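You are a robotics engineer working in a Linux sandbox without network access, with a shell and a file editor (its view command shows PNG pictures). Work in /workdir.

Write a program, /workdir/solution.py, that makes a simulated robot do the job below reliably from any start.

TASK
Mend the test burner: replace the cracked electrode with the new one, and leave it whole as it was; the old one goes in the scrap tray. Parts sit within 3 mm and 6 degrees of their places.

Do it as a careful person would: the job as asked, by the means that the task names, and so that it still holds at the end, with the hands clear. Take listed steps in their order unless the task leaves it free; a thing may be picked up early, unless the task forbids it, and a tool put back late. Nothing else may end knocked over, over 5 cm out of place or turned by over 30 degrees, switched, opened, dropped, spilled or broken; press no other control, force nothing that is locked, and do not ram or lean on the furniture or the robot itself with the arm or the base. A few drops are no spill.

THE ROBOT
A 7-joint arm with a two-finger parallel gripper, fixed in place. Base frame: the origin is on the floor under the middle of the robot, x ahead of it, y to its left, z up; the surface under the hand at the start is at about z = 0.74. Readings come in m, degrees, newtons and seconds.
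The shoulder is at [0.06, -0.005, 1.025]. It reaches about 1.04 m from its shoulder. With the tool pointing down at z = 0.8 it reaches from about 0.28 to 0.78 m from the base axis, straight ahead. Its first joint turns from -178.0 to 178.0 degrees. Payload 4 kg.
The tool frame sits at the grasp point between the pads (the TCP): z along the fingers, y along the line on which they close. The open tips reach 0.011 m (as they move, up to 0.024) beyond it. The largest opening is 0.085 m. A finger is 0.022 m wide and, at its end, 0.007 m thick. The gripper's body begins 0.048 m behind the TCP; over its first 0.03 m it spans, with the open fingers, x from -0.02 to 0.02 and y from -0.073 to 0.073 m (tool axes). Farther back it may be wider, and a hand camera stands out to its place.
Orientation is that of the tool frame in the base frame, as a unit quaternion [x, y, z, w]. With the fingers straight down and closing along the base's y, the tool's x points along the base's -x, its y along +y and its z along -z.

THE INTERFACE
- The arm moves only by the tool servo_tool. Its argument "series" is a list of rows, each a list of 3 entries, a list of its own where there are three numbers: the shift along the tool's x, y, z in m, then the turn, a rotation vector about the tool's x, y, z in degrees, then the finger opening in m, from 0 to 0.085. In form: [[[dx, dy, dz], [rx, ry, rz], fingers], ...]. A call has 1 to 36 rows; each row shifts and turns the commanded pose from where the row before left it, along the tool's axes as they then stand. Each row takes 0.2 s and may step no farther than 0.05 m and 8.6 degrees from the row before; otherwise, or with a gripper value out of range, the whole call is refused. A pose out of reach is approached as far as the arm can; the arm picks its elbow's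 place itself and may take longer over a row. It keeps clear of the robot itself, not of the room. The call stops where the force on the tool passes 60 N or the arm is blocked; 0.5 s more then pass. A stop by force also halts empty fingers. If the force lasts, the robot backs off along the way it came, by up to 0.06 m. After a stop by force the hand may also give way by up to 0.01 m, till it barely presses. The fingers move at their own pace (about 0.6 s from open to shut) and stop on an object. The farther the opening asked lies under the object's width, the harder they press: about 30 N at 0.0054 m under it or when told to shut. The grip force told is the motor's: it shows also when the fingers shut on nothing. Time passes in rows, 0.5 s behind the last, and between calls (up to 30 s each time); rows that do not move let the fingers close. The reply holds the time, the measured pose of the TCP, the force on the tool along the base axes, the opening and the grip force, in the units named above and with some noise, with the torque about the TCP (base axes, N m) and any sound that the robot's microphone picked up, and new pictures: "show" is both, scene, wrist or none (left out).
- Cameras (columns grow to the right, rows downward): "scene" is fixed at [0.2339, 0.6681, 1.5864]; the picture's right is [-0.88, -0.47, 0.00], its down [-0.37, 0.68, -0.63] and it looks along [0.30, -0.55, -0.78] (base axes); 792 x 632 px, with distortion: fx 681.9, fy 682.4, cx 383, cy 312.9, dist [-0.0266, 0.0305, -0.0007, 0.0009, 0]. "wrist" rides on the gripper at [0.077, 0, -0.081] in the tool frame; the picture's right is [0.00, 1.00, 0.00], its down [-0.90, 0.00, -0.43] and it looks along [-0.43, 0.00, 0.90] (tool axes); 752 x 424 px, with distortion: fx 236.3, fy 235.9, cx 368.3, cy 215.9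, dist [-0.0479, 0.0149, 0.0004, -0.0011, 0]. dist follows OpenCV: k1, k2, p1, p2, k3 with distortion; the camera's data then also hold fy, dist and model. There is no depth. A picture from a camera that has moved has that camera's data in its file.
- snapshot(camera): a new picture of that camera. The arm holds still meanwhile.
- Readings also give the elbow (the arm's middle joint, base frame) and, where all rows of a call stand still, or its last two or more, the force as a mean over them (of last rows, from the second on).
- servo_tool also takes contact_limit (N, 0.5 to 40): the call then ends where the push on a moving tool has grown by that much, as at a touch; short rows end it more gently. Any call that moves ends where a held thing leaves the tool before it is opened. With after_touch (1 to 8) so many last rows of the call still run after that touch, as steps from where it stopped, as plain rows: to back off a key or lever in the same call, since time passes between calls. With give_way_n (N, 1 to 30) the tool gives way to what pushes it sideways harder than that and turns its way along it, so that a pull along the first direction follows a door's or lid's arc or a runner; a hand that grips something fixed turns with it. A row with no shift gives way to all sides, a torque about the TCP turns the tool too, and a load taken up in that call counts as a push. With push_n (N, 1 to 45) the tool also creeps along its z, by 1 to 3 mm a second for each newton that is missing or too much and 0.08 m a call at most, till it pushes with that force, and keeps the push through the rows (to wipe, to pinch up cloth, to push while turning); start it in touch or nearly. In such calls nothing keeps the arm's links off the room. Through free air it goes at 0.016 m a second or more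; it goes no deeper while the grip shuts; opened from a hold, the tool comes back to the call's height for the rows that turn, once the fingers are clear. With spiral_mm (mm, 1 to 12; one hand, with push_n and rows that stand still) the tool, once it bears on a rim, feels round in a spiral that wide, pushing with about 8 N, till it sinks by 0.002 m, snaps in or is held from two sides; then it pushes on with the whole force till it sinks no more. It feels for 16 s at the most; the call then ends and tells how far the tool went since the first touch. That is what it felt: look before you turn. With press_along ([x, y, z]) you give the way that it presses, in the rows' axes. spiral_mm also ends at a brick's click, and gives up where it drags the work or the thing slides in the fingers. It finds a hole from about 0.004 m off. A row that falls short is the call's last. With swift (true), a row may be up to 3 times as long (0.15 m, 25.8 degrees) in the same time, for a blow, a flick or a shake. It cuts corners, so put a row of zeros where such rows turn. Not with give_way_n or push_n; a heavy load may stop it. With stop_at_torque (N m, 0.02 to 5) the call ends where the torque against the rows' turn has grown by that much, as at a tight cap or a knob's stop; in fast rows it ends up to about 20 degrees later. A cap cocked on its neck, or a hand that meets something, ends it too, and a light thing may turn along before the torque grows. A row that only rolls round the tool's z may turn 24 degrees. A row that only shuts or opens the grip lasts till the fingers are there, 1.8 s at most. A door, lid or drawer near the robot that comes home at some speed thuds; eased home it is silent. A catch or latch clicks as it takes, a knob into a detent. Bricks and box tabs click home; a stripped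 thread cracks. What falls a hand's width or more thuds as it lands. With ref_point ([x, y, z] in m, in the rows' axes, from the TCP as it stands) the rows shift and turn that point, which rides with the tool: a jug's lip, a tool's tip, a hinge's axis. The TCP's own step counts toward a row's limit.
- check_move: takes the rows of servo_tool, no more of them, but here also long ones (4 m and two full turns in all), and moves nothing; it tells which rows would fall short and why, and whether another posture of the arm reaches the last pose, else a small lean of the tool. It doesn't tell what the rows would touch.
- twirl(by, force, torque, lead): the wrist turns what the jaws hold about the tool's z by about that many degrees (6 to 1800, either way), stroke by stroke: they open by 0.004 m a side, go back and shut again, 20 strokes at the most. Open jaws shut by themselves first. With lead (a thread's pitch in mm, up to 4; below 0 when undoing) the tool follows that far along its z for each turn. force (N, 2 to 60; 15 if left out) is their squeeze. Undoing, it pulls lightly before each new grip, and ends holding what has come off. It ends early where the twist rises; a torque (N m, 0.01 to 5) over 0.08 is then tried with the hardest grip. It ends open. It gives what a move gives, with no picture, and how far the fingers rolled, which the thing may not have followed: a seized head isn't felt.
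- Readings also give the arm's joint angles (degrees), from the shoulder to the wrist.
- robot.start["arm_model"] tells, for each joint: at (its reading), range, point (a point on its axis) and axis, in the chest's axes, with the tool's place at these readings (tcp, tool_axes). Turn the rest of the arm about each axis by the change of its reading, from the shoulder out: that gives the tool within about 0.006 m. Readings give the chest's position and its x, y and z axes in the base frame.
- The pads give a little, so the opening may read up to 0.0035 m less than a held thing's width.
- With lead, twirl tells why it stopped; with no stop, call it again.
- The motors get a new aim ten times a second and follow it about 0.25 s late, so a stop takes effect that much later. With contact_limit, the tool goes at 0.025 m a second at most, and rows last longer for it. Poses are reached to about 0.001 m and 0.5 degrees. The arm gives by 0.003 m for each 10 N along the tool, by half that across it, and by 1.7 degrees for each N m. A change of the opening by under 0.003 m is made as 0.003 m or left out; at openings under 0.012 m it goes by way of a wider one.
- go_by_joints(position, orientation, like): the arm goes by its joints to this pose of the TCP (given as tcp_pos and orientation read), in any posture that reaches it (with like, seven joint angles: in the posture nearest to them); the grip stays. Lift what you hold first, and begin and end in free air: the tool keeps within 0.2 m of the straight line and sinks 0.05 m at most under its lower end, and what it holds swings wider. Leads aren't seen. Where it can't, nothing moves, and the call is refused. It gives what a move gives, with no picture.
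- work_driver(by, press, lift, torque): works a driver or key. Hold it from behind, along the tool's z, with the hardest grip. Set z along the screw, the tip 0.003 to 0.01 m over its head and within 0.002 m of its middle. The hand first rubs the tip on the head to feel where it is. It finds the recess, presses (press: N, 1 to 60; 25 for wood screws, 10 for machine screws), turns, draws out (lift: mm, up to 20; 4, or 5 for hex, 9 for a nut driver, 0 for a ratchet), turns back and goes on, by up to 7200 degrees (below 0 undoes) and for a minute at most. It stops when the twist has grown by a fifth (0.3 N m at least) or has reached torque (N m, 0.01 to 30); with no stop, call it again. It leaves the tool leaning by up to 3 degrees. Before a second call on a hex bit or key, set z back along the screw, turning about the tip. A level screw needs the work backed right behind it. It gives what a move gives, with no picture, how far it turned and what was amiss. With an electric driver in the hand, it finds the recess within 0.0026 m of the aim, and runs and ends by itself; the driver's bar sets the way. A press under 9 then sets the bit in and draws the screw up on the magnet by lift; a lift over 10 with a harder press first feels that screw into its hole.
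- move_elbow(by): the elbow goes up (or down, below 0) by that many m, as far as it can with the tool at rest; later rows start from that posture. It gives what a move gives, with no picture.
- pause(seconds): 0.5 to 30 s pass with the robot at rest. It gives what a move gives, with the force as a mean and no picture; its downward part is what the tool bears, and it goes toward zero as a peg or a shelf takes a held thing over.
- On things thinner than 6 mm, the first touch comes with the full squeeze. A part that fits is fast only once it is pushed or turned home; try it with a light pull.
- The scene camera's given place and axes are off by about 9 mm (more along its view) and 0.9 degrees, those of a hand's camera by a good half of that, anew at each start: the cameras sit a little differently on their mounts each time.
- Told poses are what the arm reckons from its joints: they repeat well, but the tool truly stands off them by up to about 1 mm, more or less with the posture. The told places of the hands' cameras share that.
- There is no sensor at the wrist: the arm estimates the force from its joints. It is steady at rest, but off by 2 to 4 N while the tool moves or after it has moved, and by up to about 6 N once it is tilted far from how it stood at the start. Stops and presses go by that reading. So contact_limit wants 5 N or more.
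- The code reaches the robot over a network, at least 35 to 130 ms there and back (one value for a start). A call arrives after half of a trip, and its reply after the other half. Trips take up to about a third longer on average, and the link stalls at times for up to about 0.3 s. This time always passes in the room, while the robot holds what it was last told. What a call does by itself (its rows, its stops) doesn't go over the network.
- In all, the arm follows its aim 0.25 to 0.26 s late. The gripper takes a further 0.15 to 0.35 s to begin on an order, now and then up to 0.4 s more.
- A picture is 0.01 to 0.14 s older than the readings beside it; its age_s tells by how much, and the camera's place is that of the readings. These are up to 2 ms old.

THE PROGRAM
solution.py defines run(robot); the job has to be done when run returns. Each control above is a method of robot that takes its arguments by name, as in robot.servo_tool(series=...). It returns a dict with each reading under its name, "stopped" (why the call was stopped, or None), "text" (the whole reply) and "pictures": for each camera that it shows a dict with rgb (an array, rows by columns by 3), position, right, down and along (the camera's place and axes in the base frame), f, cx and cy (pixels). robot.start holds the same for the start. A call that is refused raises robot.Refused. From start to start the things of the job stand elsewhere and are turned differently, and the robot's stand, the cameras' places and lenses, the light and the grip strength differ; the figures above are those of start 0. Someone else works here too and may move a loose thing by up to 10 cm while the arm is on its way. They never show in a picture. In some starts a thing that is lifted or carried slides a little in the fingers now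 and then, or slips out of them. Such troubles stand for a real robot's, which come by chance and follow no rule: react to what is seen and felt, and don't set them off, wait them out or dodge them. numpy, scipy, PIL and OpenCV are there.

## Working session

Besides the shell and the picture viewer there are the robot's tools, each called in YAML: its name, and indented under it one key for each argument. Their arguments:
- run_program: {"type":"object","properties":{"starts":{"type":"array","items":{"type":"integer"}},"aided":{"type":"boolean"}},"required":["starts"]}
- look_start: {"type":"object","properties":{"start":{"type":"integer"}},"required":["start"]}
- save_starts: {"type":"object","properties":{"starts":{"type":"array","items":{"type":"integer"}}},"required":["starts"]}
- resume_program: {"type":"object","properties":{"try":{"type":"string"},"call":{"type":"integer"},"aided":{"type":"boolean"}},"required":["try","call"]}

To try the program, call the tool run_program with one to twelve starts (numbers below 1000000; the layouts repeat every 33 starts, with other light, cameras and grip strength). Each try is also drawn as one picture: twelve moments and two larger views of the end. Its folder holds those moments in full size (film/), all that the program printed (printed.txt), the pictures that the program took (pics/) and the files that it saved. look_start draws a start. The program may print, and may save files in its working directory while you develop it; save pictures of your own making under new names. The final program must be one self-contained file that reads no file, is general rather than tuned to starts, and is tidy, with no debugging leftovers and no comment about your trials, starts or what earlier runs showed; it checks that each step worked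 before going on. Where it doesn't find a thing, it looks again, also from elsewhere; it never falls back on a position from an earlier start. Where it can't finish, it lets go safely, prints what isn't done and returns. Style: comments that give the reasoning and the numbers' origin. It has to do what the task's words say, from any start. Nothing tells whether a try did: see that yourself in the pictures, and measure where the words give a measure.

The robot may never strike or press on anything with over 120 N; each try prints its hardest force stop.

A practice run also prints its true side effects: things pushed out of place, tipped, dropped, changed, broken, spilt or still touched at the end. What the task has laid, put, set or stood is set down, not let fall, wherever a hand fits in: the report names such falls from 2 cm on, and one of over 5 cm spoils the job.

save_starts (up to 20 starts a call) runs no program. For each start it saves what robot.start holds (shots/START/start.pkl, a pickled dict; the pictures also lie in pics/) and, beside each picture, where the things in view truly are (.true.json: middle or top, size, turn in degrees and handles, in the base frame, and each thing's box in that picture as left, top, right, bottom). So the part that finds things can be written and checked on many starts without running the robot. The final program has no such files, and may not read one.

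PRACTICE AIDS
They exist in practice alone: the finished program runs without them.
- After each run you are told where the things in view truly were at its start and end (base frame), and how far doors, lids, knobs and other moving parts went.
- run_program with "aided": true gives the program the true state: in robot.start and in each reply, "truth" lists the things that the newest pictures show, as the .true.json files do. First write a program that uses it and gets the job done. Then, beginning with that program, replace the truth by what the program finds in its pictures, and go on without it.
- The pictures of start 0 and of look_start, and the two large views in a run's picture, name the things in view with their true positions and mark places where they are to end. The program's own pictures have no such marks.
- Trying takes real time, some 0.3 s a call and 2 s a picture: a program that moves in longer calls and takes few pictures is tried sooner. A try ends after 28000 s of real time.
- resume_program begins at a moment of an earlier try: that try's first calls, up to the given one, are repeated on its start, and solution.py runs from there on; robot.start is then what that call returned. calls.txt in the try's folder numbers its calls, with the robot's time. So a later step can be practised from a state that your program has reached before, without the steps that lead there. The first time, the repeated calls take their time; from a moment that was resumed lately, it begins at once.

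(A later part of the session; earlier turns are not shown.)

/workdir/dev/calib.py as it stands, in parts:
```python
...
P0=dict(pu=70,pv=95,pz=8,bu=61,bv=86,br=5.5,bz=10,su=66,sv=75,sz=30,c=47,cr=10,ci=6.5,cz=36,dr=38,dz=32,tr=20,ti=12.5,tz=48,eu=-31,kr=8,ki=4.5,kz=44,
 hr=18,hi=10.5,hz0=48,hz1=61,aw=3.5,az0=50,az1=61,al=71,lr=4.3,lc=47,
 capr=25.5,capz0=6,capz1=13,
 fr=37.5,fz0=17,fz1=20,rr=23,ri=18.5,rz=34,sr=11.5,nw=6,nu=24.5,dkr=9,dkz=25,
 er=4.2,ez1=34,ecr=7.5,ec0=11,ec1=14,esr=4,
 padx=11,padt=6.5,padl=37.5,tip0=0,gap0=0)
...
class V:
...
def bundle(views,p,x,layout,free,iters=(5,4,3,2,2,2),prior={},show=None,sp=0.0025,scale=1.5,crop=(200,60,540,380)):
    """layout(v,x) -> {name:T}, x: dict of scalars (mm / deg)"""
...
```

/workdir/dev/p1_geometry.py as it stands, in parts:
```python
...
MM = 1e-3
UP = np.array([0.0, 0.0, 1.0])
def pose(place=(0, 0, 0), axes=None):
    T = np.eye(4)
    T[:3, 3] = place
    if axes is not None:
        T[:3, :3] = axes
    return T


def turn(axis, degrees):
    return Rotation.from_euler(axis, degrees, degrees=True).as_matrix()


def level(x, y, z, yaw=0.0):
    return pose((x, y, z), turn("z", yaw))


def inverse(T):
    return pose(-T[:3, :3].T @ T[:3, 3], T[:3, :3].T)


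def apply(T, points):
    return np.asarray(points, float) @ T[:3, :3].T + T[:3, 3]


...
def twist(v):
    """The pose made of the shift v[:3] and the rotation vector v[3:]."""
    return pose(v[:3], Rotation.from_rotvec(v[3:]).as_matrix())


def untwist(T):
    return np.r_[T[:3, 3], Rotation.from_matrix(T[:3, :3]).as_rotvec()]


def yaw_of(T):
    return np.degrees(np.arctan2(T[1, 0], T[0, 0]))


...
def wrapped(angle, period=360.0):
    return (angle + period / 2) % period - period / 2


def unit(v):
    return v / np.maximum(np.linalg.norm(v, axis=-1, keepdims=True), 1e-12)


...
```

View /workdir/pics/z.png

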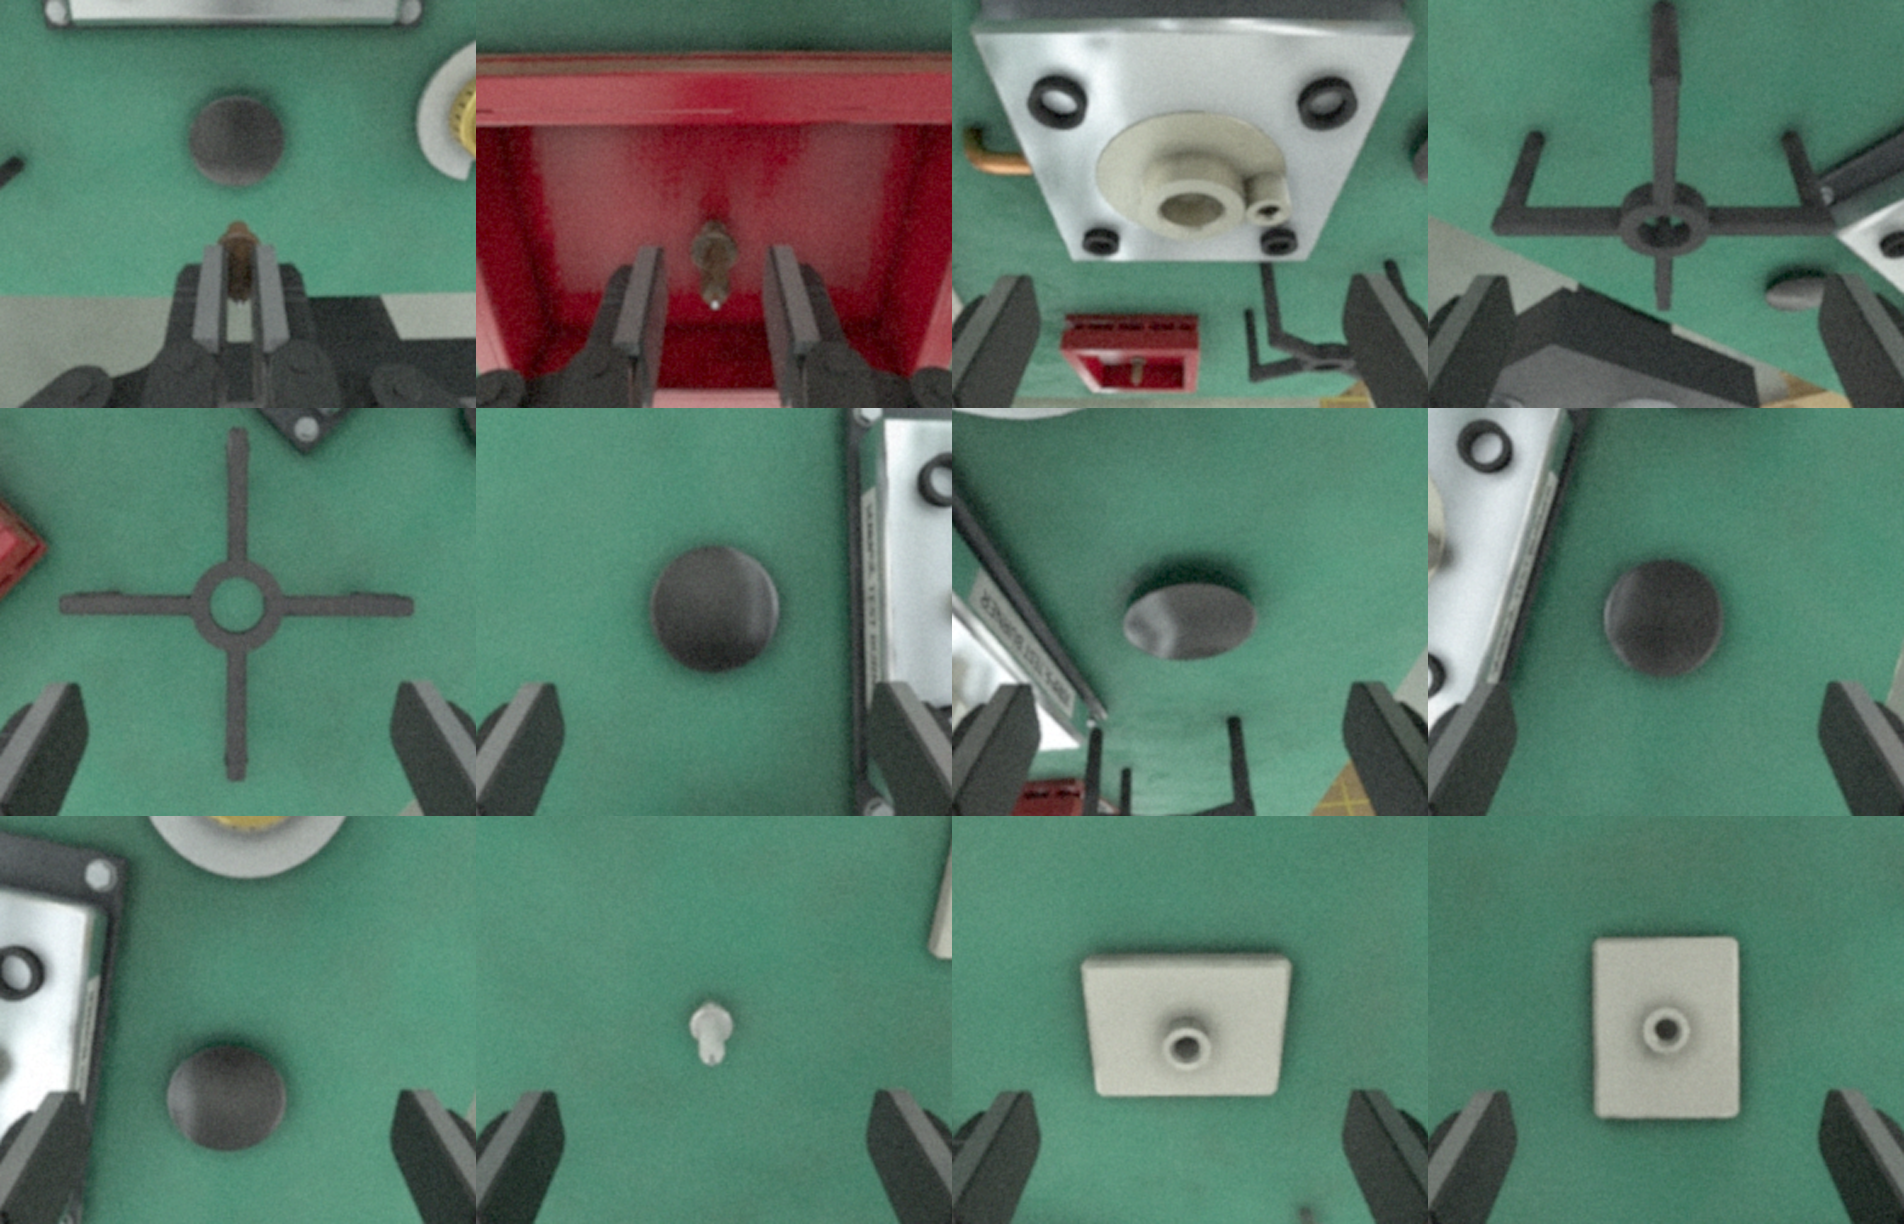

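```bash
cd /workdir; cat > dev/p2_arm.py <<'E'


# ----------------------------------------------------------------------------
# The arm
# ----------------------------------------------------------------------------
FINGERS_DOWN = np.diag([-1.0, 1.0, -1.0])
WIDEST = 0.085


class Setback(Exception):
    """A step did not work out; looking afresh and trying again may help."""


def tip_reach(gap):
    """How far the finger tips lie beyond the TCP.

    Each finger swings on a 57.5 mm link, which gives the data sheet's 11 mm
    when open and 24 mm when shut.
    """
    return np.sqrt(0.0575 ** 2 - (gap / 2 - 0.0055) ** 2) - 0.033


def tool_axes(yaw, lean=0.0):
    """Fingers down at this yaw; a lean above 0 points them to the camera's side."""
    return turn("z", yaw) @ FINGERS_DOWN @ turn("y", lean)


def lean_and_yaw(axes):
    """Split tool axes into a level rotation vector and the yaw made before it."""
    about = np.cross(-UP, axes[:, 2])
    lean = unit(about) * np.arctan2(np.linalg.norm(about), -axes[2, 2])
    return lean, yaw_of(Rotation.from_rotvec(-lean).as_matrix() @ axes @ FINGERS_DOWN)


class Arm:
    """Absolute moves on top of servo_tool's relative rows.

    Rows chain from the commanded pose, which the robot does not tell, so it is
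    tracked here as aim.
    """

    def __init__(self, robot):
        self.robot = robot
        self.opening = WIDEST
        self._read(robot.start)
        self.aim = self.tool.copy()
        model = robot.start["arm_model"]
        chest = pose(robot.start["chest position"], np.array(robot.start["chest axes"]).T)
        joints = apply(chest, model["point"])
        self.shoulder, elbow, wrist = joints[1], joints[3], joints[5]
        self.upper_arm = np.linalg.norm(elbow - self.shoulder)
        self.forearm = np.linalg.norm(wrist - elbow)
        self.hand_length = np.linalg.norm(apply(chest, model["tcp"]) - wrist)

    def _read(self, reply):
        self.reply = reply
        self.tool = pose(reply["tcp_pos"], Rotation.from_quat(reply["orientation"]).as_matrix())
        self.gap = reply["finger_gap"]
        self.force = np.array(reply["force"])
        return reply

    def bearing(self, place):
        return np.degrees(np.arctan2(place[1] - self.shoulder[1], place[0] - self.shoulder[0]))

    def upright_posture(self, T):
        """Stretch (share of full), elbow, wrist bend and wrist roll with the elbow on top."""
        to_wrist = T[:3, 3] - self.hand_length * T[:3, 2] - self.shoulder
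        far = np.linalg.norm(to_wrist)
        along = (far ** 2 + self.upper_arm ** 2 - self.forearm ** 2) / (2 * far)
        ahead = to_wrist / far
        left = unit(np.cross(UP, ahead))
        rise = np.sqrt(max(self.upper_arm ** 2 - along ** 2, 0.0))
        elbow = along * ahead + rise * np.cross(ahead, left)
        forearm = unit(to_wrist - elbow)
        bend = np.degrees(np.arccos(np.clip(forearm @ T[:3, 2], -1, 1)))
        # The last joint reads 0 where the tool's y lies against the axis of the bend.
        hinge = unit(np.cross(forearm, T[:3, 2]))
        hinge *= np.sign(hinge @ left)
        roll = np.degrees(np.arctan2(hinge @ T[:3, 0], -hinge @ T[:3, 1]))
        return far / (self.upper_arm + self.forearm), self.shoulder + elbow, bend, roll

    def strain(self, T):
        """Below 1 for a pose that keeps a margin to every limit of the arm.

        The limits are 117 degrees of bend and 175 of roll; the stretch is
        0.33 with the elbow folded and 1 with it straight.  A bend near 0
        leaves the roll undefined.
        """
        stretch, _, bend, roll = self.upright_posture(T)
        return max(abs(stretch - 0.675) / 0.305, abs(bend - 62) / 50, abs(roll) / 160)

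    def _path(self, start, start_yaw, goal, step):
        """Poses from start to goal, eased at both ends, and the goal's yaw.

        The hand never turns through the side where its last joint ends, which
        is where the camera faces the robot.
        """
        lean0, _ = lean_and_yaw(start[:3, :3])
        lean1, yaw1 = lean_and_yaw(goal[:3, :3])
        middle = self.bearing(goal[:3, 3]) + 180
        if abs(wrapped(yaw1 - start_yaw)) < 20 and abs(start_yaw - middle) < 200:
            middle = start_yaw
        yaw1 = middle + wrapped(yaw1 - middle)
        swing = abs(yaw1 - start_yaw) + np.degrees(np.linalg.norm(lean1 - lean0))
        rows = max(np.linalg.norm(goal[:3, 3] - start[:3, 3]) / step, swing / 8.0)
        count = int(np.ceil(max(rows, 1e-6)))
        weights = np.r_[0.4, np.ones(count), 0.4] if count > 2 else np.ones(count)
        return [pose(start[:3, 3] + s * (goal[:3, 3] - start[:3, 3]),
                     Rotation.from_rotvec(lean0 + s * (lean1 - lean0)).as_matrix()
                     @ tool_axes(start_yaw + s * (yaw1 - start_yaw)))
                for s in np.cumsum(weights) / weights.sum()], yaw1

    def _yaw(self):
        """The aim's yaw, counted on through full turns as the last joint has made them."""
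        near = self.bearing(self.aim[:3, 3]) + 180 + self.reply["joint angles"][6]
        return near + wrapped(lean_and_yaw(self.aim[:3, :3])[1] - near)

    def move(self, *goals, step=0.04, opening=None, rest=0, look=False, touch=None):
        """Go through the goals in straight lines; True if a touch ended the move.

        step is the way per row, rest a number of still rows at the end, and
        touch the rise of force in N that ends the move.
        """
        if opening is not None:
            self.opening = opening
        path, yaw = [self.aim], self._yaw()
        for goal in goals:
            part, yaw = self._path(path[-1], yaw, goal, step)
            path += part
        path += [path[-1]] * rest
        for first in range(0, len(path) - 1, 36):
            piece = path[first:first + 37]
            steps = [untwist(inverse(a) @ b) for a, b in zip(piece, piece[1:])]
            options = {"contact_limit": touch} if touch else {}
            if look and first + 37 >= len(path):
                options["show"] = "wrist"
            self._read(self.robot.servo_tool(
                series=[[s[:3].tolist(), np.degrees(s[3:]).tolist(), self.opening] for s in steps],
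                **options))
            if self.reply["stopped"]:
                if touch and "as much as was asked" in self.reply["stopped"]:
                    self.aim = self._nearest_on(piece)
                    return True
                self.aim = self.tool.copy()
                raise Setback("the arm was stopped: " + self.reply["stopped"])
            self.aim = piece[-1]
        miss = untwist(inverse(self.aim) @ self.tool)
        if not touch and (np.linalg.norm(miss[:3]) > 0.008 or np.linalg.norm(miss[3:]) > 0.06):
            self.aim = self.tool.copy()
            raise Setback("the arm fell short of its goal")
        if not touch and goals:
            # Single readings scatter by 0.4 mm about the commanded pose; a
            # small share of each keeps the aim from drifting off it.
            self.aim = self.aim @ twist(0.15 * np.clip(miss, -0.0012, 0.0012))
        return False

    def _nearest_on(self, path):
        """After a touch the robot commands the point of the path that the tool got to."""
        options = []
        for a, b in zip(path, path[1:]):
            way = b[:3, 3] - a[:3, 3]
            share = (self.tool[:3, 3] - a[:3, 3]) @ way / max(way @ way, 1e-12)
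            options.append(a @ twist(np.clip(share, 0, 1) * untwist(inverse(a) @ b)))
        return min(options, key=lambda T: np.linalg.norm(T[:3, 3] - self.tool[:3, 3]))

    def grip(self, opening, look=False):
        self.move(opening=opening, rest=3, look=look)

    def raise_elbow(self):
        """Turning the hand swings the elbow sideways and down, toward the bench."""
        top = self.upright_posture(self.tool)[1]
        if np.linalg.norm(top - self.reply["elbow"]) > 0.1:
            self._read(self.robot.move_elbow(by=float(max(top[2] - self.reply["elbow"][2], 0.02))))
E
cat > dev/e5.py <<'E'
import pickle
def run(robot):
    a=Arm(robot); log=[]
    def mv(*T,tag='',**k):
        t=a.move(*T,**k); r=a.reply; u=a.upright_posture(a.tool)
        print(tag,r['time'],np.round((a.tool[:3,3]-a.aim[:3,3])*1000,1),'z %.4f'%a.tool[2,3],r['force'],a.gap,r['joint angles'],np.round(u[2:]),t)
        if k.get('look'): log.append(dict(r,tag=tag))
        return t
    def el():
        a.raise_elbow(); print('  elbow',a.reply['time'],a.reply['elbow'],a.upright_posture(a.tool)[1].round(3),np.round((a.tool[:3,3]-a.aim[:3,3])*1000,1),a.reply['joint angles'])
    C=np.array([0.52,0.15,0]); Z=UP
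    def view(P,yaw,tilt,d,tag):
        R=tool_axes(yaw,tilt); mv(pose(P-R@np.array([0.012-0.2*d,0,d]),R),rest=1,look=True,tag=tag)
    el()
    K=np.array([0.41,0.019,0.76])
    mv(pose(K+Z*0.12,tool_axes(180)),opening=0.085); el()
    for yaw,tilt,d in [(180,0,0.05),(270,-25,0.06),(270,30,0.07),(90,-25,0.06),(90,30,0.07),(40,0,0.05)]: view(K,yaw,tilt,d,'crownP'); el()
    N=np.array([0.46,-0.109,0.76])
    mv(pose(N+Z*0.12,tool_axes(90)))
    for yaw,tilt,d in [(90,0,0.045),(90,30,0.05),(90,-30,0.05),(180,-25,0.05),(270,0,0.045),(180,0,0.045)]: view(N,yaw,tilt,d,'newP'); el()
    z=0.74+0.022+tip_reach(0.009); R=tool_axes(180)
    N[2]=0; E=C+[-0.031,0,0]
    mv(pose(N+Z*(z+0.03),R),opening=0.025)
    mv(pose(N+Z*z,R),step=0.01,rest=1,look=True,tag='new_at')
    mv(opening=0,rest=3,look=True,tag='new_shut')
    mv(pose(N+Z*(z+0.08),R),step=0.02,rest=1,look=True,tag='new_up')
    mv(pose(E+Z*(z+0.08),R),step=0.03,rest=1,look=True,tag='new_over')
    mv(pose(E+Z*(z+0.052),R),step=0.02,rest=1,look=True,tag='new_over2')
    for d in (0.046,0.043,0.040,0.037,0.034,0.032,0.030):
        mv(pose(E+Z*(z+d),R),step=0.001,tag='ins',touch=10)
    mv(opening=0.025,rest=3,look=True,tag='new_in')
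    mv(pose(E+Z*(z+0.08),R),rest=1,look=True,tag='new_in2')
    pickle.dump(log,open('log.pkl','wb'))
E
cat dev/p1_geometry.py dev/p2_arm.py dev/e5.py > solution.py
python3 - <<'E'
import re
s=open('/workdir/solution.py').read()
s=s.replace('model = robot.start["arm_model"]','model = robot.start.get("arm_model") or %r'%__import__('pickle').load(open('/workdir/shots/0/start.pkl','rb'))['arm_model'])
open('/workdir/solution.py','w').write(s)
E
sed -n '76,100p' runs/007_start0/calls.txt | tr '\n' ';'
```

```text
76 155.4 s servo_tool;77 158.2 s servo_tool;78 159.6 s servo_tool;79 162.0 s servo_tool;80 163.8 s servo_tool;81 165.4 s servo_tool;82 168.5 s servo_tool;83 171.2 s servo_tool;84 173.0 s servo_tool;85 175.4 s servo_tool;86 177.3 s servo_tool;87 180.2 s servo_tool;88 184.2 s servo_tool;89 186.7 s servo_tool;90 188.4 s servo_tool;91 190.8 s servo_tool;92 193.5 s servo_tool;93 195.9 s servo_tool;94 197.7 s servo_tool;95 200.8 s servo_tool;96 203.0 s servo_tool;97 205.4 s servo_tool;98 208.1 s servo_tool;99 212.6 s servo_tool;100 215.4 s servo_tool;
```

resume_program:
  try: "runs/007_start0"
  call: 94

```text
start 0: the program ran to its end; ended at 279 s after 33 calls; force stops 0; side effects: none; picture: runs/008_start0/film.png
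truly, at the start (base frame, m): new electrode middle [0.46, -0.109, 0.759], turned 10.0 degrees; flame crown middle [0.52, 0.15, 0.789], turned 180.0 degrees; enamel cap middle [0.52, 0.15, 0.807], turned -90.0 degrees; pan support middle [0.52, 0.15, 0.801], turned -90.0 degrees; cracked electrode middle [0.489, 0.15, 0.792], turned -90.0 degrees; scrap tray top [0.57, 0.45, 0.746], turned -90.0 degrees; electrode board middle [0.57, -0.05, 0.749], turned -90.0 degrees
truly, at the end (base frame, m): new electrode middle [0.489, 0.15, 0.792], turned 11.0 degrees; flame crown middle [0.41, 0.019, 0.757], turned -180.0 degrees; enamel cap middle [0.391, 0.149, 0.747], turned -90.0 degrees; pan support middle [0.42, 0.321, 0.771], turned -90.0 degrees; cracked electrode middle [0.571, 0.45, 0.765], turned 0.0 degrees; scrap tray top [0.57, 0.45, 0.746], turned -90.0 degrees; electrode board middle [0.57, -0.05, 0.749], turned -90.0 degrees; leaflet middle [0.798, 0.268, 0.873], turned -101.0 degrees; scrap tray middle [0.57, 0.45, 0.757], turned -90.0 degrees
1.1, 76.5, -4.9] [74.  8.] False
  elbow 241.1 [0.363, -0.141, 1.28] [ 0.377 -0.066  1.294] [-0.7 -0.3  0.5] [-24.0, 53.0, -23.3, 80.2, 21.1, 76.5, -4.9]
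newP 245.4 [-0.5 -0.2  0.1] z 0.8051 [-0.6, 0.3, -1.0] 0.0852 [-47.9, 45.3, -49.3, 110.3, 47.4, 47.1, 62.3] [ 34. 105.] False
  elbow 247.5 [0.2731, -0.1149, 1.369] [ 0.287 -0.066  1.374] [-0.3 -0.4 -0. ] [-26.9, 35.4, -15.8, 111.0, 16.0, 35.4, 90.9]
newP 251.1 [-0.3 -0.2  0.3] z 0.8053 [0.1, -0.7, -0.8] 0.0852 [-9.7, 33.7, 8.3, 112.2, -8.2, 34.4, 23.3] [34. 15.] False
  elbow 251.1 [0.29, -0.0451, 1.3742] [ 0.285 -0.065  1.375] [-0.3 -0.2  0.3] [-9.7, 33.7, 8.3, 112.2, -8.2, 34.4, 23.3]
 252.5 [-0.4 -0.3  0.3] z 0.8169 [0.7, -0.8, -2.7] 0.0248 [-8.5, 32.7, 9.9, 111.2, -8.9, 36.7, 23.9] [36. 15.] False
new_at 254.5 [-0.4 -0.4 -0.2] z 0.7862 [-0.3, -1.0, 0.6] 0.0248 [-9.3, 36.4, 8.8, 112.4, -9.8, 31.8, 24.7] [31. 15.] False
new_shut 256.4 [-0.3 -0.3 -0.1] z 0.7863 [-0.3, -1.1, 0.9] 0.0081 [-9.3, 36.4, 8.8, 112.4, -9.8, 31.8, 24.7] [31. 15.] False
new_up 258.6 [-0.2 -0.2 -0.3] z 0.8661 [0.6, 0.0, -3.3] 0.0081 [-7.6, 27.2, 10.9, 108.3, -7.0, 44.9, 22.2] [44. 15.] False
new_over 261.7 [ 0.3 -0.4 -0.2] z 0.8663 [1.3, -1.2, -1.9] 0.0081 [25.0, 31.3, 8.7, 100.4, -6.0, 48.6, -13.6] [ 49. -20.] False
new_over2 262.9 [-0.1 -0.6 -0.6] z 0.8378 [0.2, 0.0, -1.3] 0.0081 [24.6, 34.0, 8.2, 102.2, -6.6, 44.2, -13.1] [ 44. -20.] False
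ins 265.2 [ 0.4 -0.6 -0.6] z 0.8319 [0.1, 0.7, 1.3] 0.0081 [24.5, 34.6, 8.1, 102.4, -6.7, 43.3, -13.0] [ 43. -20.] False
ins 267.0 [ 0.4 -0.1 -0.3] z 0.8292 [-0.5, 0.0, 2.4] 0.0081 [24.5, 34.9, 8.0, 102.5, -6.8, 43.0, -12.9] [ 43. -20.] False
ins 268.8 [-0.2 -0.1  0.3] z 0.8268 [-1.8, -0.3, 0.4] 0.0081 [24.5, 35.2, 8.0, 102.7, -6.8, 42.7, -12.9] [ 43. -20.] False
ins 270.7 [-0.2 -0.5  0.4] z 0.8239 [-2.1, 1.8, 0.7] 0.0081 [24.3, 35.5, 7.8, 102.8, -7.0, 42.3, -12.7] [ 42. -20.] False
ins 272.5 [-0.2 -0.5  1.1] z 0.8216 [-2.3, 1.4, -0.5] 0.0081 [24.3, 35.7, 7.8, 102.9, -7.0, 41.9, -12.7] [ 42. -20.] False
ins 274.1 [-0.3 -0.1  1.1] z 0.8196 [-1.3, 1.7, -0.7] 0.0081 [24.2, 35.9, 7.8, 103.0, -7.0, 41.6, -12.7] [ 42. -20.] False
ins 275.8 [-0.3 -0.2  2.7] z 0.8192 [-1.9, 1.0, 3.5] 0.0081 [24.2, 36.0, 7.8, 103.0, -7.0, 41.5, -12.7] [ 41. -20.] False
new_in 277.8 [-0.4 -0.1  2.7] z 0.8192 [0.8, -0.2, -0.5] 0.0248 [24.4, 35.9, 7.8, 103.1, -7.0, 41.4, -12.8] [ 41. -20.] False
new_in2 279.0 [ 0.3 -0.4  0.8] z 0.8674 [0.3, -0.6, -1.9] 0.0248 [24.8, 31.3, 8.5, 100.3, -5.9, 48.9, -13.7] [ 49. -20.] False
```

```bash
cd /workdir; cat $(ls -d runs/*/ | tail -1)printed.txt | cut -c1-200
```

```text
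  elbow 199.7 [0.289, 0.0299, 1.3769] [0.272 0.072 1.38 ] [-0.3  0.8 -1.2] [8.9, 33.5, -16.3, 90.5, 10.5, 57.5, 61.5]
 203.1 [-0.5  0.4  0.1] z 0.8801 [0.9, 0.4, -1.4] 0.0852 [8.1, 19.1, 6.5, 118.7, -3.0, 42.3, 0.1] [42. -4.] False
  elbow 203.1 [0.1981, 0.0142, 1.4219] [0.198 0.005 1.422] [-0.5  0.4  0.1] [8.1, 19.1, 6.5, 118.7, -3.0, 42.3, 0.1]
crownP 204.3 [-0.8 -0.1 -0.3] z 0.8097 [1.5, -0.5, -1.2] 0.0852 [6.8, 28.1, 5.1, 123.6, -4.7, 28.6, 1.8] [29. -4.] False
  elbow 204.3 [0.2581, 0.0178, 1.3962] [0.258 0.009 1.396] [-0.8 -0.1 -0.3] [6.8, 28.1, 5.1, 123.6, -4.7, 28.6, 1.8]
crownP 208.6 [-0.5  0.1 -0.2] z 0.8141 [-1.8, -1.0, 0.1] 0.0852 [25.2, 34.8, -1.7, 116.5, 33.4, 45.6, 36.0] [46. 37.] False
  elbow 208.6 [0.279, 0.0979, 1.3699] [0.274 0.105 1.37 ] [-0.5  0.1 -0.2] [25.2, 34.8, -1.7, 116.5, 33.4, 45.6, 36.0]
crownP 211.2 [-0.3 -0.  -0.2] z 0.8214 [2.6, 0.2, -1.2] 0.0852 [-54.1, 43.4, -41.6, 116.3, -1.2, 38.8, 109.7] [ 47. 145.] False
  elbow 213.2 [0.257, -0.15, 1.365] [ 0.279 -0.106  1.37 ] [-0.7  0.7 -0.3] [-36.0, 36.2, -14.5, 117.0, -27.4, 43.3, 135.8]
crownP 219.2 [-0.3 -0.2 -0.1] z 0.8143 [0.7, 1.1, -0.3] 0.0852 [0.0, 36.1, 30.3, 120.3, -51.3, 54.2, -22.4] [ 42. -39.] False
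  elbow 219.2 [0.3101, -0.0059, 1.3629] [ 0.277 -0.087  1.376] [-0.3 -0.2 -0.1] [0.0, 36.1, 30.3, 120.3, -51.3, 54.2, -22.4]
crownP 221.8 [ 0.   0.5 -0.3] z 0.8213 [-0.2, -0.7, -0.3] 0.0852 [69.9, 51.8, 62.0, 114.9, -21.0, 46.9, -90.5] [  52. -147.] False
  elbow 224.3 [0.2451, 0.1829, 1.355] [0.276 0.126 1.361] [ 0.2  0.2 -0.5] [46.0, 38.0, 22.2, 114.1, 18.5, 45.8, -131.3]
crownP 227.7 [-0.5  0.   0. ] z 0.8100 [0.2, -0.2, -1.5] 0.0852 [13.1, 28.6, 13.3, 123.1, -12.7, 29.6, -130.4] [  29. -144.] False
  elbow 227.7 [0.2589, 0.04, 1.3939] [0.26  0.009 1.395] [-0.5  0.   0. ] [13.1, 28.6, 13.3, 123.1, -12.7, 29.6, -130.4]
 230.3 [-0.4 -0.2  0.3] z 0.8804 [-0.7, 0.2, -2.1] 0.0852 [-13.4, 25.8, 2.5, 106.9, -1.1, 47.3, -73.7] [ 47. -76.] False
newP 231.6 [-0.9 -0.1  0. ] z 0.8050 [-0.9, 1.0, -0.4] 0.0852 [-14.1, 34.0, 1.1, 111.5, -0.6, 34.6, -74.7] [ 34. -76.] False
  elbow 231.6 [0.2871, -0.0629, 1.373] [ 0.288 -0.062  1.374] [-0.9 -0.1  0. ] [-14.1, 34.0, 1.1, 111.5, -0.6, 34.6, -74.7]
newP 233.6 [-0.6  0.1  0.3] z 0.8027 [-2.2, -0.9, -0.8] 0.0852 [31.6, 41.9, 30.9, 115.2, 18.6, 32.2, -113.1] [  43. -140.] False
  elbow 233.6 [0.3049, 0.143, 1.336] [0.32  0.046 1.351] [-0.6  0.1  0.3] [31.6, 41.9, 30.9, 115.2, 18.6, 32.2, -113.1]
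newP 236.5 [-0.4  0.1  0.3] z 0.8047 [1.8, 0.5, -1.0] 0.0852 [-46.4, 46.7, -16.7, 96.8, -15.6, 55.4, -46.2] [ 59. -35.] False
  elbow 236.5 [0.266, -0.225, 1.3139] [ 0.302 -0.177  1.323] [-0.4  0.1  0.3] [-46.4, 46.7, -16.7, 96.8, -15.6, 55.4, -46.2]
newP 241.1 [-0.7 -0.3  0.5] z 0.8068 [-0.7, 0.3, -2.3] 0.0852 [-24.0, 53.0, -23.3, 80.2, 21.1, 76.5, -4.9] [74.  8.] False
  elbow 241.1 [0.363, -0.141, 1.28] [ 0.377 -0.066  1.294] [-0.7 -0.3  0.5] [-24.0, 53.0, -23.3, 80.2, 21.1, 76.5, -4.9]
newP 245.4 [-0.5 -0.2  0.1] z 0.8051 [-0.6, 0.3, -1.0] 0.0852 [-47.9, 45.3, -49.3, 110.3, 47.4, 47.1, 62.3] [ 34. 105.] False
  elbow 247.5 [0.2731, -0.1149, 1.369] [ 0.287 -0.066  1.374] [-0.3 -0.4 -0. ] [-26.9, 35.4, -15.8, 111.0, 16.0, 35.4, 90.9]
newP 251.1 [-0.3 -0.2  0.3] z 0.8053 [0.1, -0.7, -0.8] 0.0852 [-9.7, 33.7, 8.3, 112.2, -8.2, 34.4, 23.3] [34. 15.] False
  elbow 251.1 [0.29, -0.0451, 1.3742] [ 0.285 -0.065  1.375] [-0.3 -0.2  0.3] [-9.7, 33.7, 8.3, 112.2, -8.2, 34.4, 23.3]
 252.5 [-0.4 -0.3  0.3] z 0.8169 [0.7, -0.8, -2.7] 0.0248 [-8.5, 32.7, 9.9, 111.2, -8.9, 36.7, 23.9] [36. 15.] False
new_at 254.5 [-0.4 -0.4 -0.2] z 0.7862 [-0.3, -1.0, 0.6] 0.0248 [-9.3, 36.4, 8.8, 112.4, -9.8, 31.8, 24.7] [31. 15.] False
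new_shut 256.4 [-0.3 -0.3 -0.1] z 0.7863 [-0.3, -1.1, 0.9] 0.0081 [-9.3, 36.4, 8.8, 112.4, -9.8, 31.8, 24.7] [31. 15.] False
new_up 258.6 [-0.2 -0.2 -0.3] z 0.8661 [0.6, 0.0, -3.3] 0.0081 [-7.6, 27.2, 10.9, 108.3, -7.0, 44.9, 22.2] [44. 15.] False
new_over 261.7 [ 0.3 -0.4 -0.2] z 0.8663 [1.3, -1.2, -1.9] 0.0081 [25.0, 31.3, 8.7, 100.4, -6.0, 48.6, -13.6] [ 49. -20.] False
new_over2 262.9 [-0.1 -0.6 -0.6] z 0.8378 [0.2, 0.0, -1.3] 0.0081 [24.6, 34.0, 8.2, 102.2, -6.6, 44.2, -13.1] [ 44. -20.] False
ins 265.2 [ 0.4 -0.6 -0.6] z 0.8319 [0.1, 0.7, 1.3] 0.0081 [24.5, 34.6, 8.1, 102.4, -6.7, 43.3, -13.0] [ 43. -20.] False
ins 267.0 [ 0.4 -0.1 -0.3] z 0.8292 [-0.5, 0.0, 2.4] 0.0081 [24.5, 34.9, 8.0, 102.5, -6.8, 43.0, -12.9] [ 43. -20.] False
ins 268.8 [-0.2 -0.1  0.3] z 0.8268 [-1.8, -0.3, 0.4] 0.0081 [24.5, 35.2, 8.0, 102.7, -6.8, 42.7, -12.9] [ 43. -20.] False
ins 270.7 [-0.2 -0.5  0.4] z 0.8239 [-2.1, 1.8, 0.7] 0.0081 [24.3, 35.5, 7.8, 102.8, -7.0, 42.3, -12.7] [ 42. -20.] False
ins 272.5 [-0.2 -0.5  1.1] z 0.8216 [-2.3, 1.4, -0.5] 0.0081 [24.3, 35.7, 7.8, 102.9, -7.0, 41.9, -12.7] [ 42. -20.] False
ins 274.1 [-0.3 -0.1  1.1] z 0.8196 [-1.3, 1.7, -0.7] 0.0081 [24.2, 35.9, 7.8, 103.0, -7.0, 41.6, -12.7] [ 42. -20.] False
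ins 275.8 [-0.3 -0.2  2.7] z 0.8192 [-1.9, 1.0, 3.5] 0.0081 [24.2, 36.0, 7.8, 103.0, -7.0, 41.5, -12.7] [ 41. -20.] False
new_in 277.8 [-0.4 -0.1  2.7] z 0.8192 [0.8, -0.2, -0.5] 0.0248 [24.4, 35.9, 7.8, 103.1, -7.0, 41.4, -12.8] [ 41. -20.] False
new_in2 279.0 [ 0.3 -0.4  0.8] z 0.8674 [0.3, -0.6, -1.9] 0.0248 [24.8, 31.3, 8.5, 100.3, -5.9, 48.9, -13.7] [ 49. -20.] False
```

```bash
cd /workdir; cat > dev/c1.py <<'E'
exec(open('/workdir/dev/calib.py').read())
L=pickle.load(open('/workdir/runs/007_start0/log.pkl','rb'))
vs=[V(l) for l in L if l['tag'] in('bare',)]
for v in vs: v.mk='0:'; v.keys=()
MK=['0:'+k for k in('mx','my','mz','ma','mb','mc')]
x={k:0 for k in MK}; x.update(bx=520,by=150,b_z=740,byaw=0)
x['0:my']=-1; x['0:mz']=0
def layout(v,x):
    B=level(x['bx']*MM,x['by']*MM,x['b_z']*MM,x['byaw']); o={'burner':B,'hand':v.tool}
    return o
p=dict(P0); p.update(pv=93,pu=71,su=68,sv=73,c=46,dr=39,tr=21,ti=13,tip0=-4,padx=9,bu=62,bv=84)
import copy
_m=models
def models(p,gap=85):
    M=_m(p,gap)
    if not HAND:
        for s in M['hand'].solids: s.show='' 
        M['hand'].lines=np.array([[[0,0,-0.2],[0,0.001,-0.2]]])
    return M
HAND=False
bundle(vs,p,x,layout,MK+['bx','by','byaw'],iters=(6,5,4,3))
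print({k:round(v,2) for k,v in x.items()})
F='pu pv pz bu bv br bz su sv sz c cr ci cz dr dz tr ti tz eu kr ki kz'.split()
bundle(vs,p,x,layout,MK+['bx','by','byaw']+F,iters=(4,3,3,2,2,2,2),prior={'pz':(8,0.1)},show=(0,2,1,5),scale=2.4,crop=(200,60,540,340))
print({k:round(v,2) for k,v in x.items()}); print({k:round(p[k],2) for k in F})
pickle.dump((p,x),open('/workdir/dev/fit1.pkl','wb'))
E
time python3 dev/c1.py | sed 's/np.float64//g'
```

```text
rms 0.817 inl 0.38
{'0:mx': (-0.5), '0:my': (-2.18), '0:mz': (1.02), '0:ma': (-0.14), '0:mb': (-0.06), '0:mc': (0.16), 'bx': (519.95), 'by': (150.15), 'b_z': 740, 'byaw': (-0.0)}
rms 0.431 inl 0.66
{'0:mx': (-0.71), '0:my': (-3.38), '0:mz': (6.78), '0:ma': (-0.25), '0:mb': (-0.02), '0:mc': (0.29), 'bx': (519.91), 'by': (150.24), 'b_z': 740, 'byaw': (-0.03)}
{'pu': (68.53), 'pv': (90.85), 'pz': (7.93), 'bu': (62.73), 'bv': (83.27), 'br': (5.77), 'bz': (9.46), 'su': (65.67), 'sv': (69.66), 'sz': (29.67), 'c': (45.22), 'cr': (9.63), 'ci': (6.19), 'cz': (34.42), 'dr': (40.19), 'dz': (30.25), 'tr': (21.09), 'ti': (13.7), 'tz': (45.4), 'eu': (-30.16), 'kr': (6.89), 'ki': (5.18), 'kz': (42.16)}
real	0m13.273s
user	0m13.265s
sys	0m0.337s
```

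View /workdir/pics/z.png

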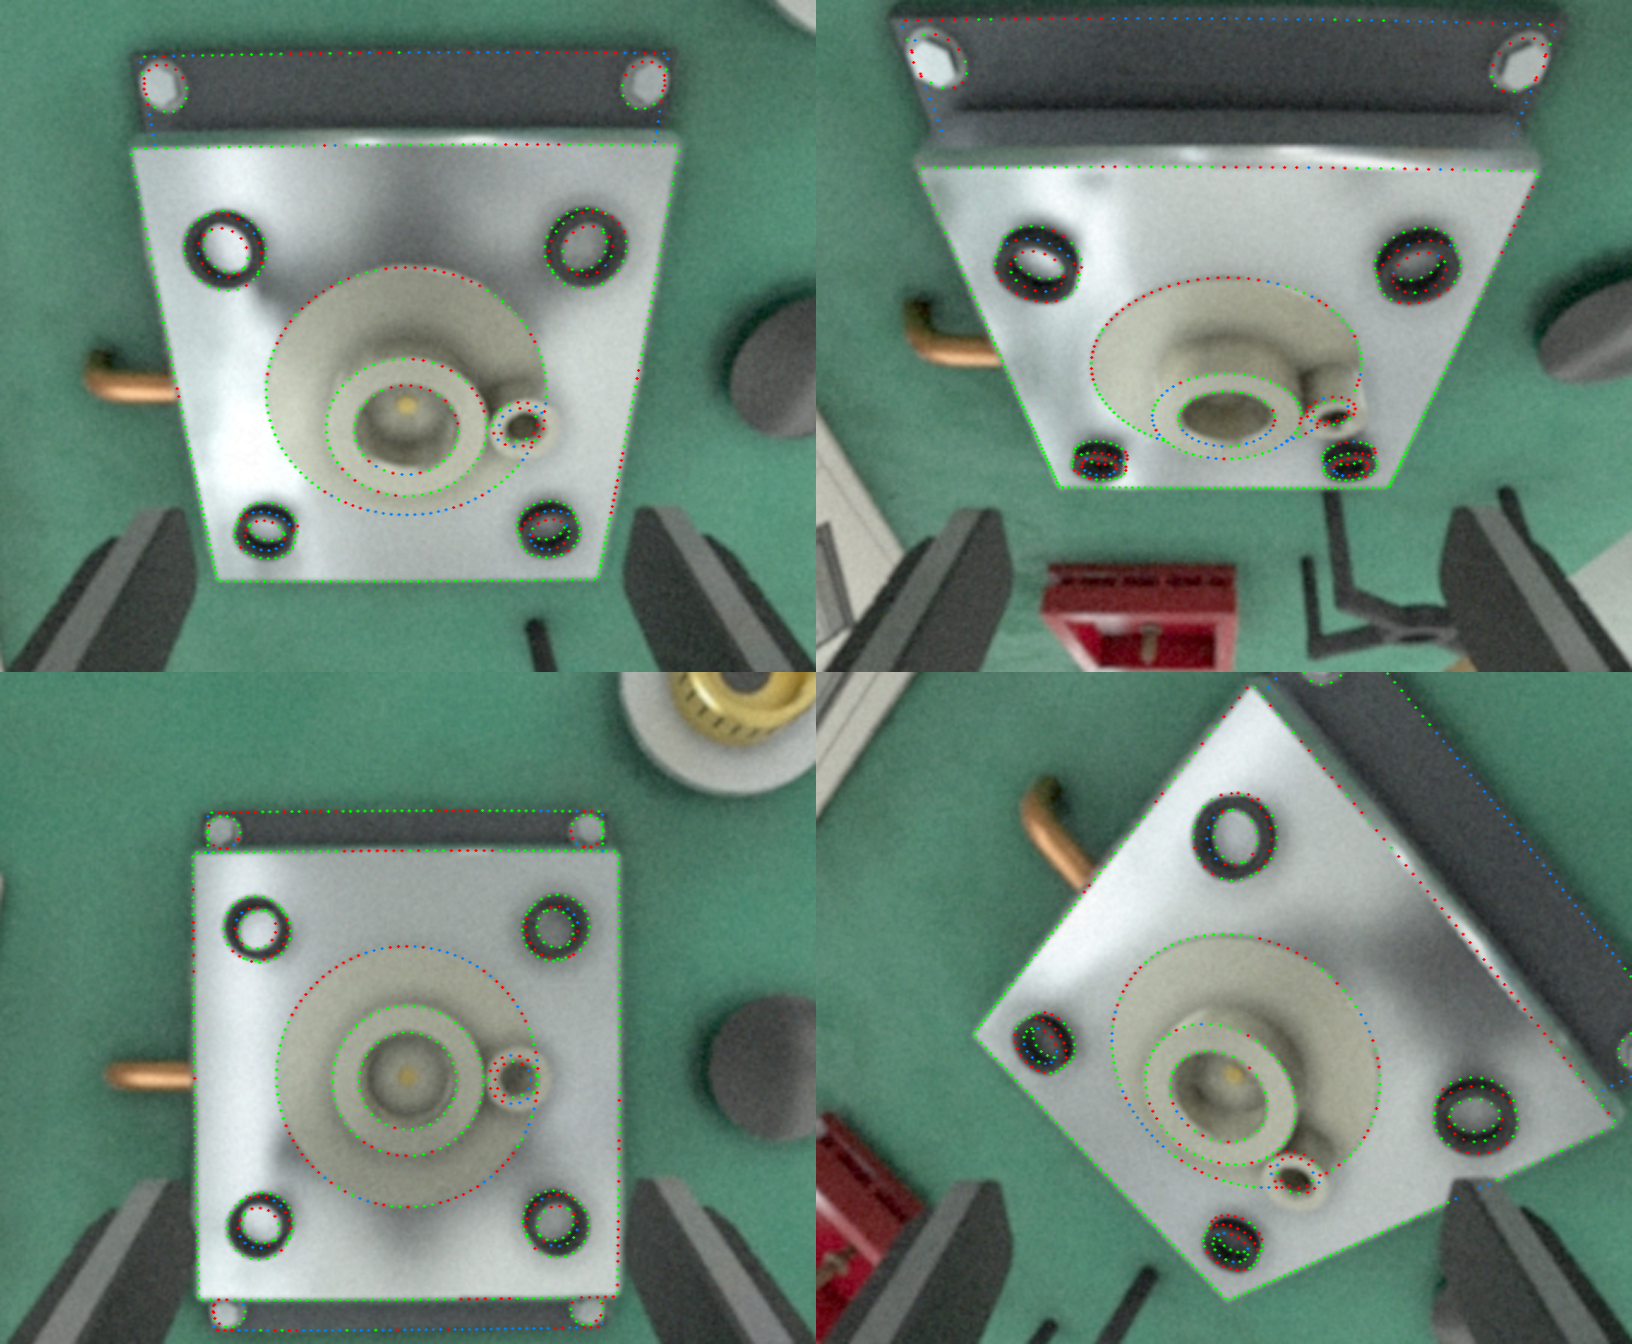

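```bash
cd /workdir; cat > dev/c2.py <<'E'
exec(open('/workdir/dev/calib.py').read())
p,x=pickle.load(open('/workdir/dev/fit1.pkl','rb'))
L=pickle.load(open('/workdir/runs/007_start0/log.pkl','rb'))
vs=[V(l) for l in L if l['tag'] in('bare',)]
for v in vs: v.mk='0:'; v.keys=()
MK=['0:'+k for k in('mx','my','mz','ma','mb','mc')]
def layout(v,x):
    B=level(x['bx']*MM,x['by']*MM,x['b_z']*MM,x['byaw']); o={'burner':B,'hand':v.tool}
    return o
_m=models
def models(p,gap=85):
    M=_m(p,gap)
    if not HAND:
        for s in M['hand'].solids: s.show='' 
        M['hand'].lines=np.array([[[0,0,-0.2],[0,0.001,-0.2]]])
    return M
HAND=False
p.update(kr=9.3,ki=4.6,eu=-31,kz=44,ci=6.5)
F='pu pv pz bu bv br bz su sv sz c cr ci cz dr dz tr ti tz eu kr ki kz'.split()
for k in range(3):
    bundle(vs,p,x,layout,MK+['bx','by','byaw']+F,iters=(4,4,4,3,3,3),prior={'pz':(8,0.1),'sz':(30,0.02)})
    print({k:round(v,2) for k,v in x.items()}); print({k:round(p[k],2) for k in F})
pickle.dump((p,x),open('/workdir/dev/fit2.pkl','wb'))
HAND=True
vs=[V(l) for l in L if l['tag'] in('pads',)]
for v in vs: v.mk='0:'; v.keys=()
p.update(tip0=0,padx=11,padl=37.5,padt=6.5)
bundle(vs,p,x,lambda v,x:{'hand':v.tool},[],iters=(3,),show=(0,2,3,5),scale=3,crop=(220,230,520,424))
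E
time python3 dev/c2.py | sed 's/np.float64//g'
```

```text
rms 0.51 inl 0.68
{'0:mx': (-0.72), '0:my': (-3.19), '0:mz': (7.23), '0:ma': (-0.22), '0:mb': (-0.01), '0:mc': (0.25), 'bx': (519.91), 'by': (150.24), 'b_z': 740, 'byaw': (0.02)}
{'pu': (67.54), 'pv': (90.53), 'pz': (7.69), 'bu': (62.99), 'bv': (83.21), 'br': (6.05), 'bz': (8.61), 'su': (65.35), 'sv': (69.39), 'sz': (29.95), 'c': (45.07), 'cr': (9.68), 'ci': (6.06), 'cz': (34.3), 'dr': (40.2), 'dz': (30.17), 'tr': (21.02), 'ti': (13.6), 'tz': (45.4), 'eu': (-31.07), 'kr': (8.97), 'ki': (4.88), 'kz': (45.14)}
rms 0.518 inl 0.67
{'0:mx': (-0.73), '0:my': (-3.2), '0:mz': (7.39), '0:ma': (-0.22), '0:mb': (-0.01), '0:mc': (0.24), 'bx': (519.92), 'by': (150.24), 'b_z': 740, 'byaw': (0.03)}
{'pu': (67.42), 'pv': (90.43), 'pz': (7.59), 'bu': (62.94), 'bv': (83.14), 'br': (6.04), 'bz': (8.63), 'su': (65.28), 'sv': (69.32), 'sz': (29.96), 'c': (45.03), 'cr': (9.71), 'ci': (6.02), 'cz': (34.06), 'dr': (40.17), 'dz': (30.17), 'tr': (21.0), 'ti': (13.59), 'tz': (45.39), 'eu': (-31.06), 'kr': (8.97), 'ki': (5.09), 'kz': (45.31)}
rms 0.521 inl 0.67
{'0:mx': (-0.73), '0:my': (-3.22), '0:mz': (7.4), '0:ma': (-0.23), '0:mb': (-0.01), '0:mc': (0.24), 'bx': (519.92), 'by': (150.24), 'b_z': 740, 'byaw': (0.03)}
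{'pu': (67.43), 'pv': (90.42), 'pz': (7.58), 'bu': (62.94), 'bv': (83.14), 'br': (6.04), 'bz': (8.62), 'su': (65.27), 'sv': (69.32), 'sz': (29.97), 'c': (45.04), 'cr': (9.74), 'ci': (5.98), 'cz': (33.85), 'dr': (40.18), 'dz': (30.16), 'tr': (21.0), 'ti': (13.59), 'tz': (45.38), 'eu': (-31.07), 'kr': (8.98), 'ki': (5.12), 'kz': (45.32)}
rms 0.622 inl 0.57
real	0m23.483s
user	0m24.963s
sys	0m0.235s
```

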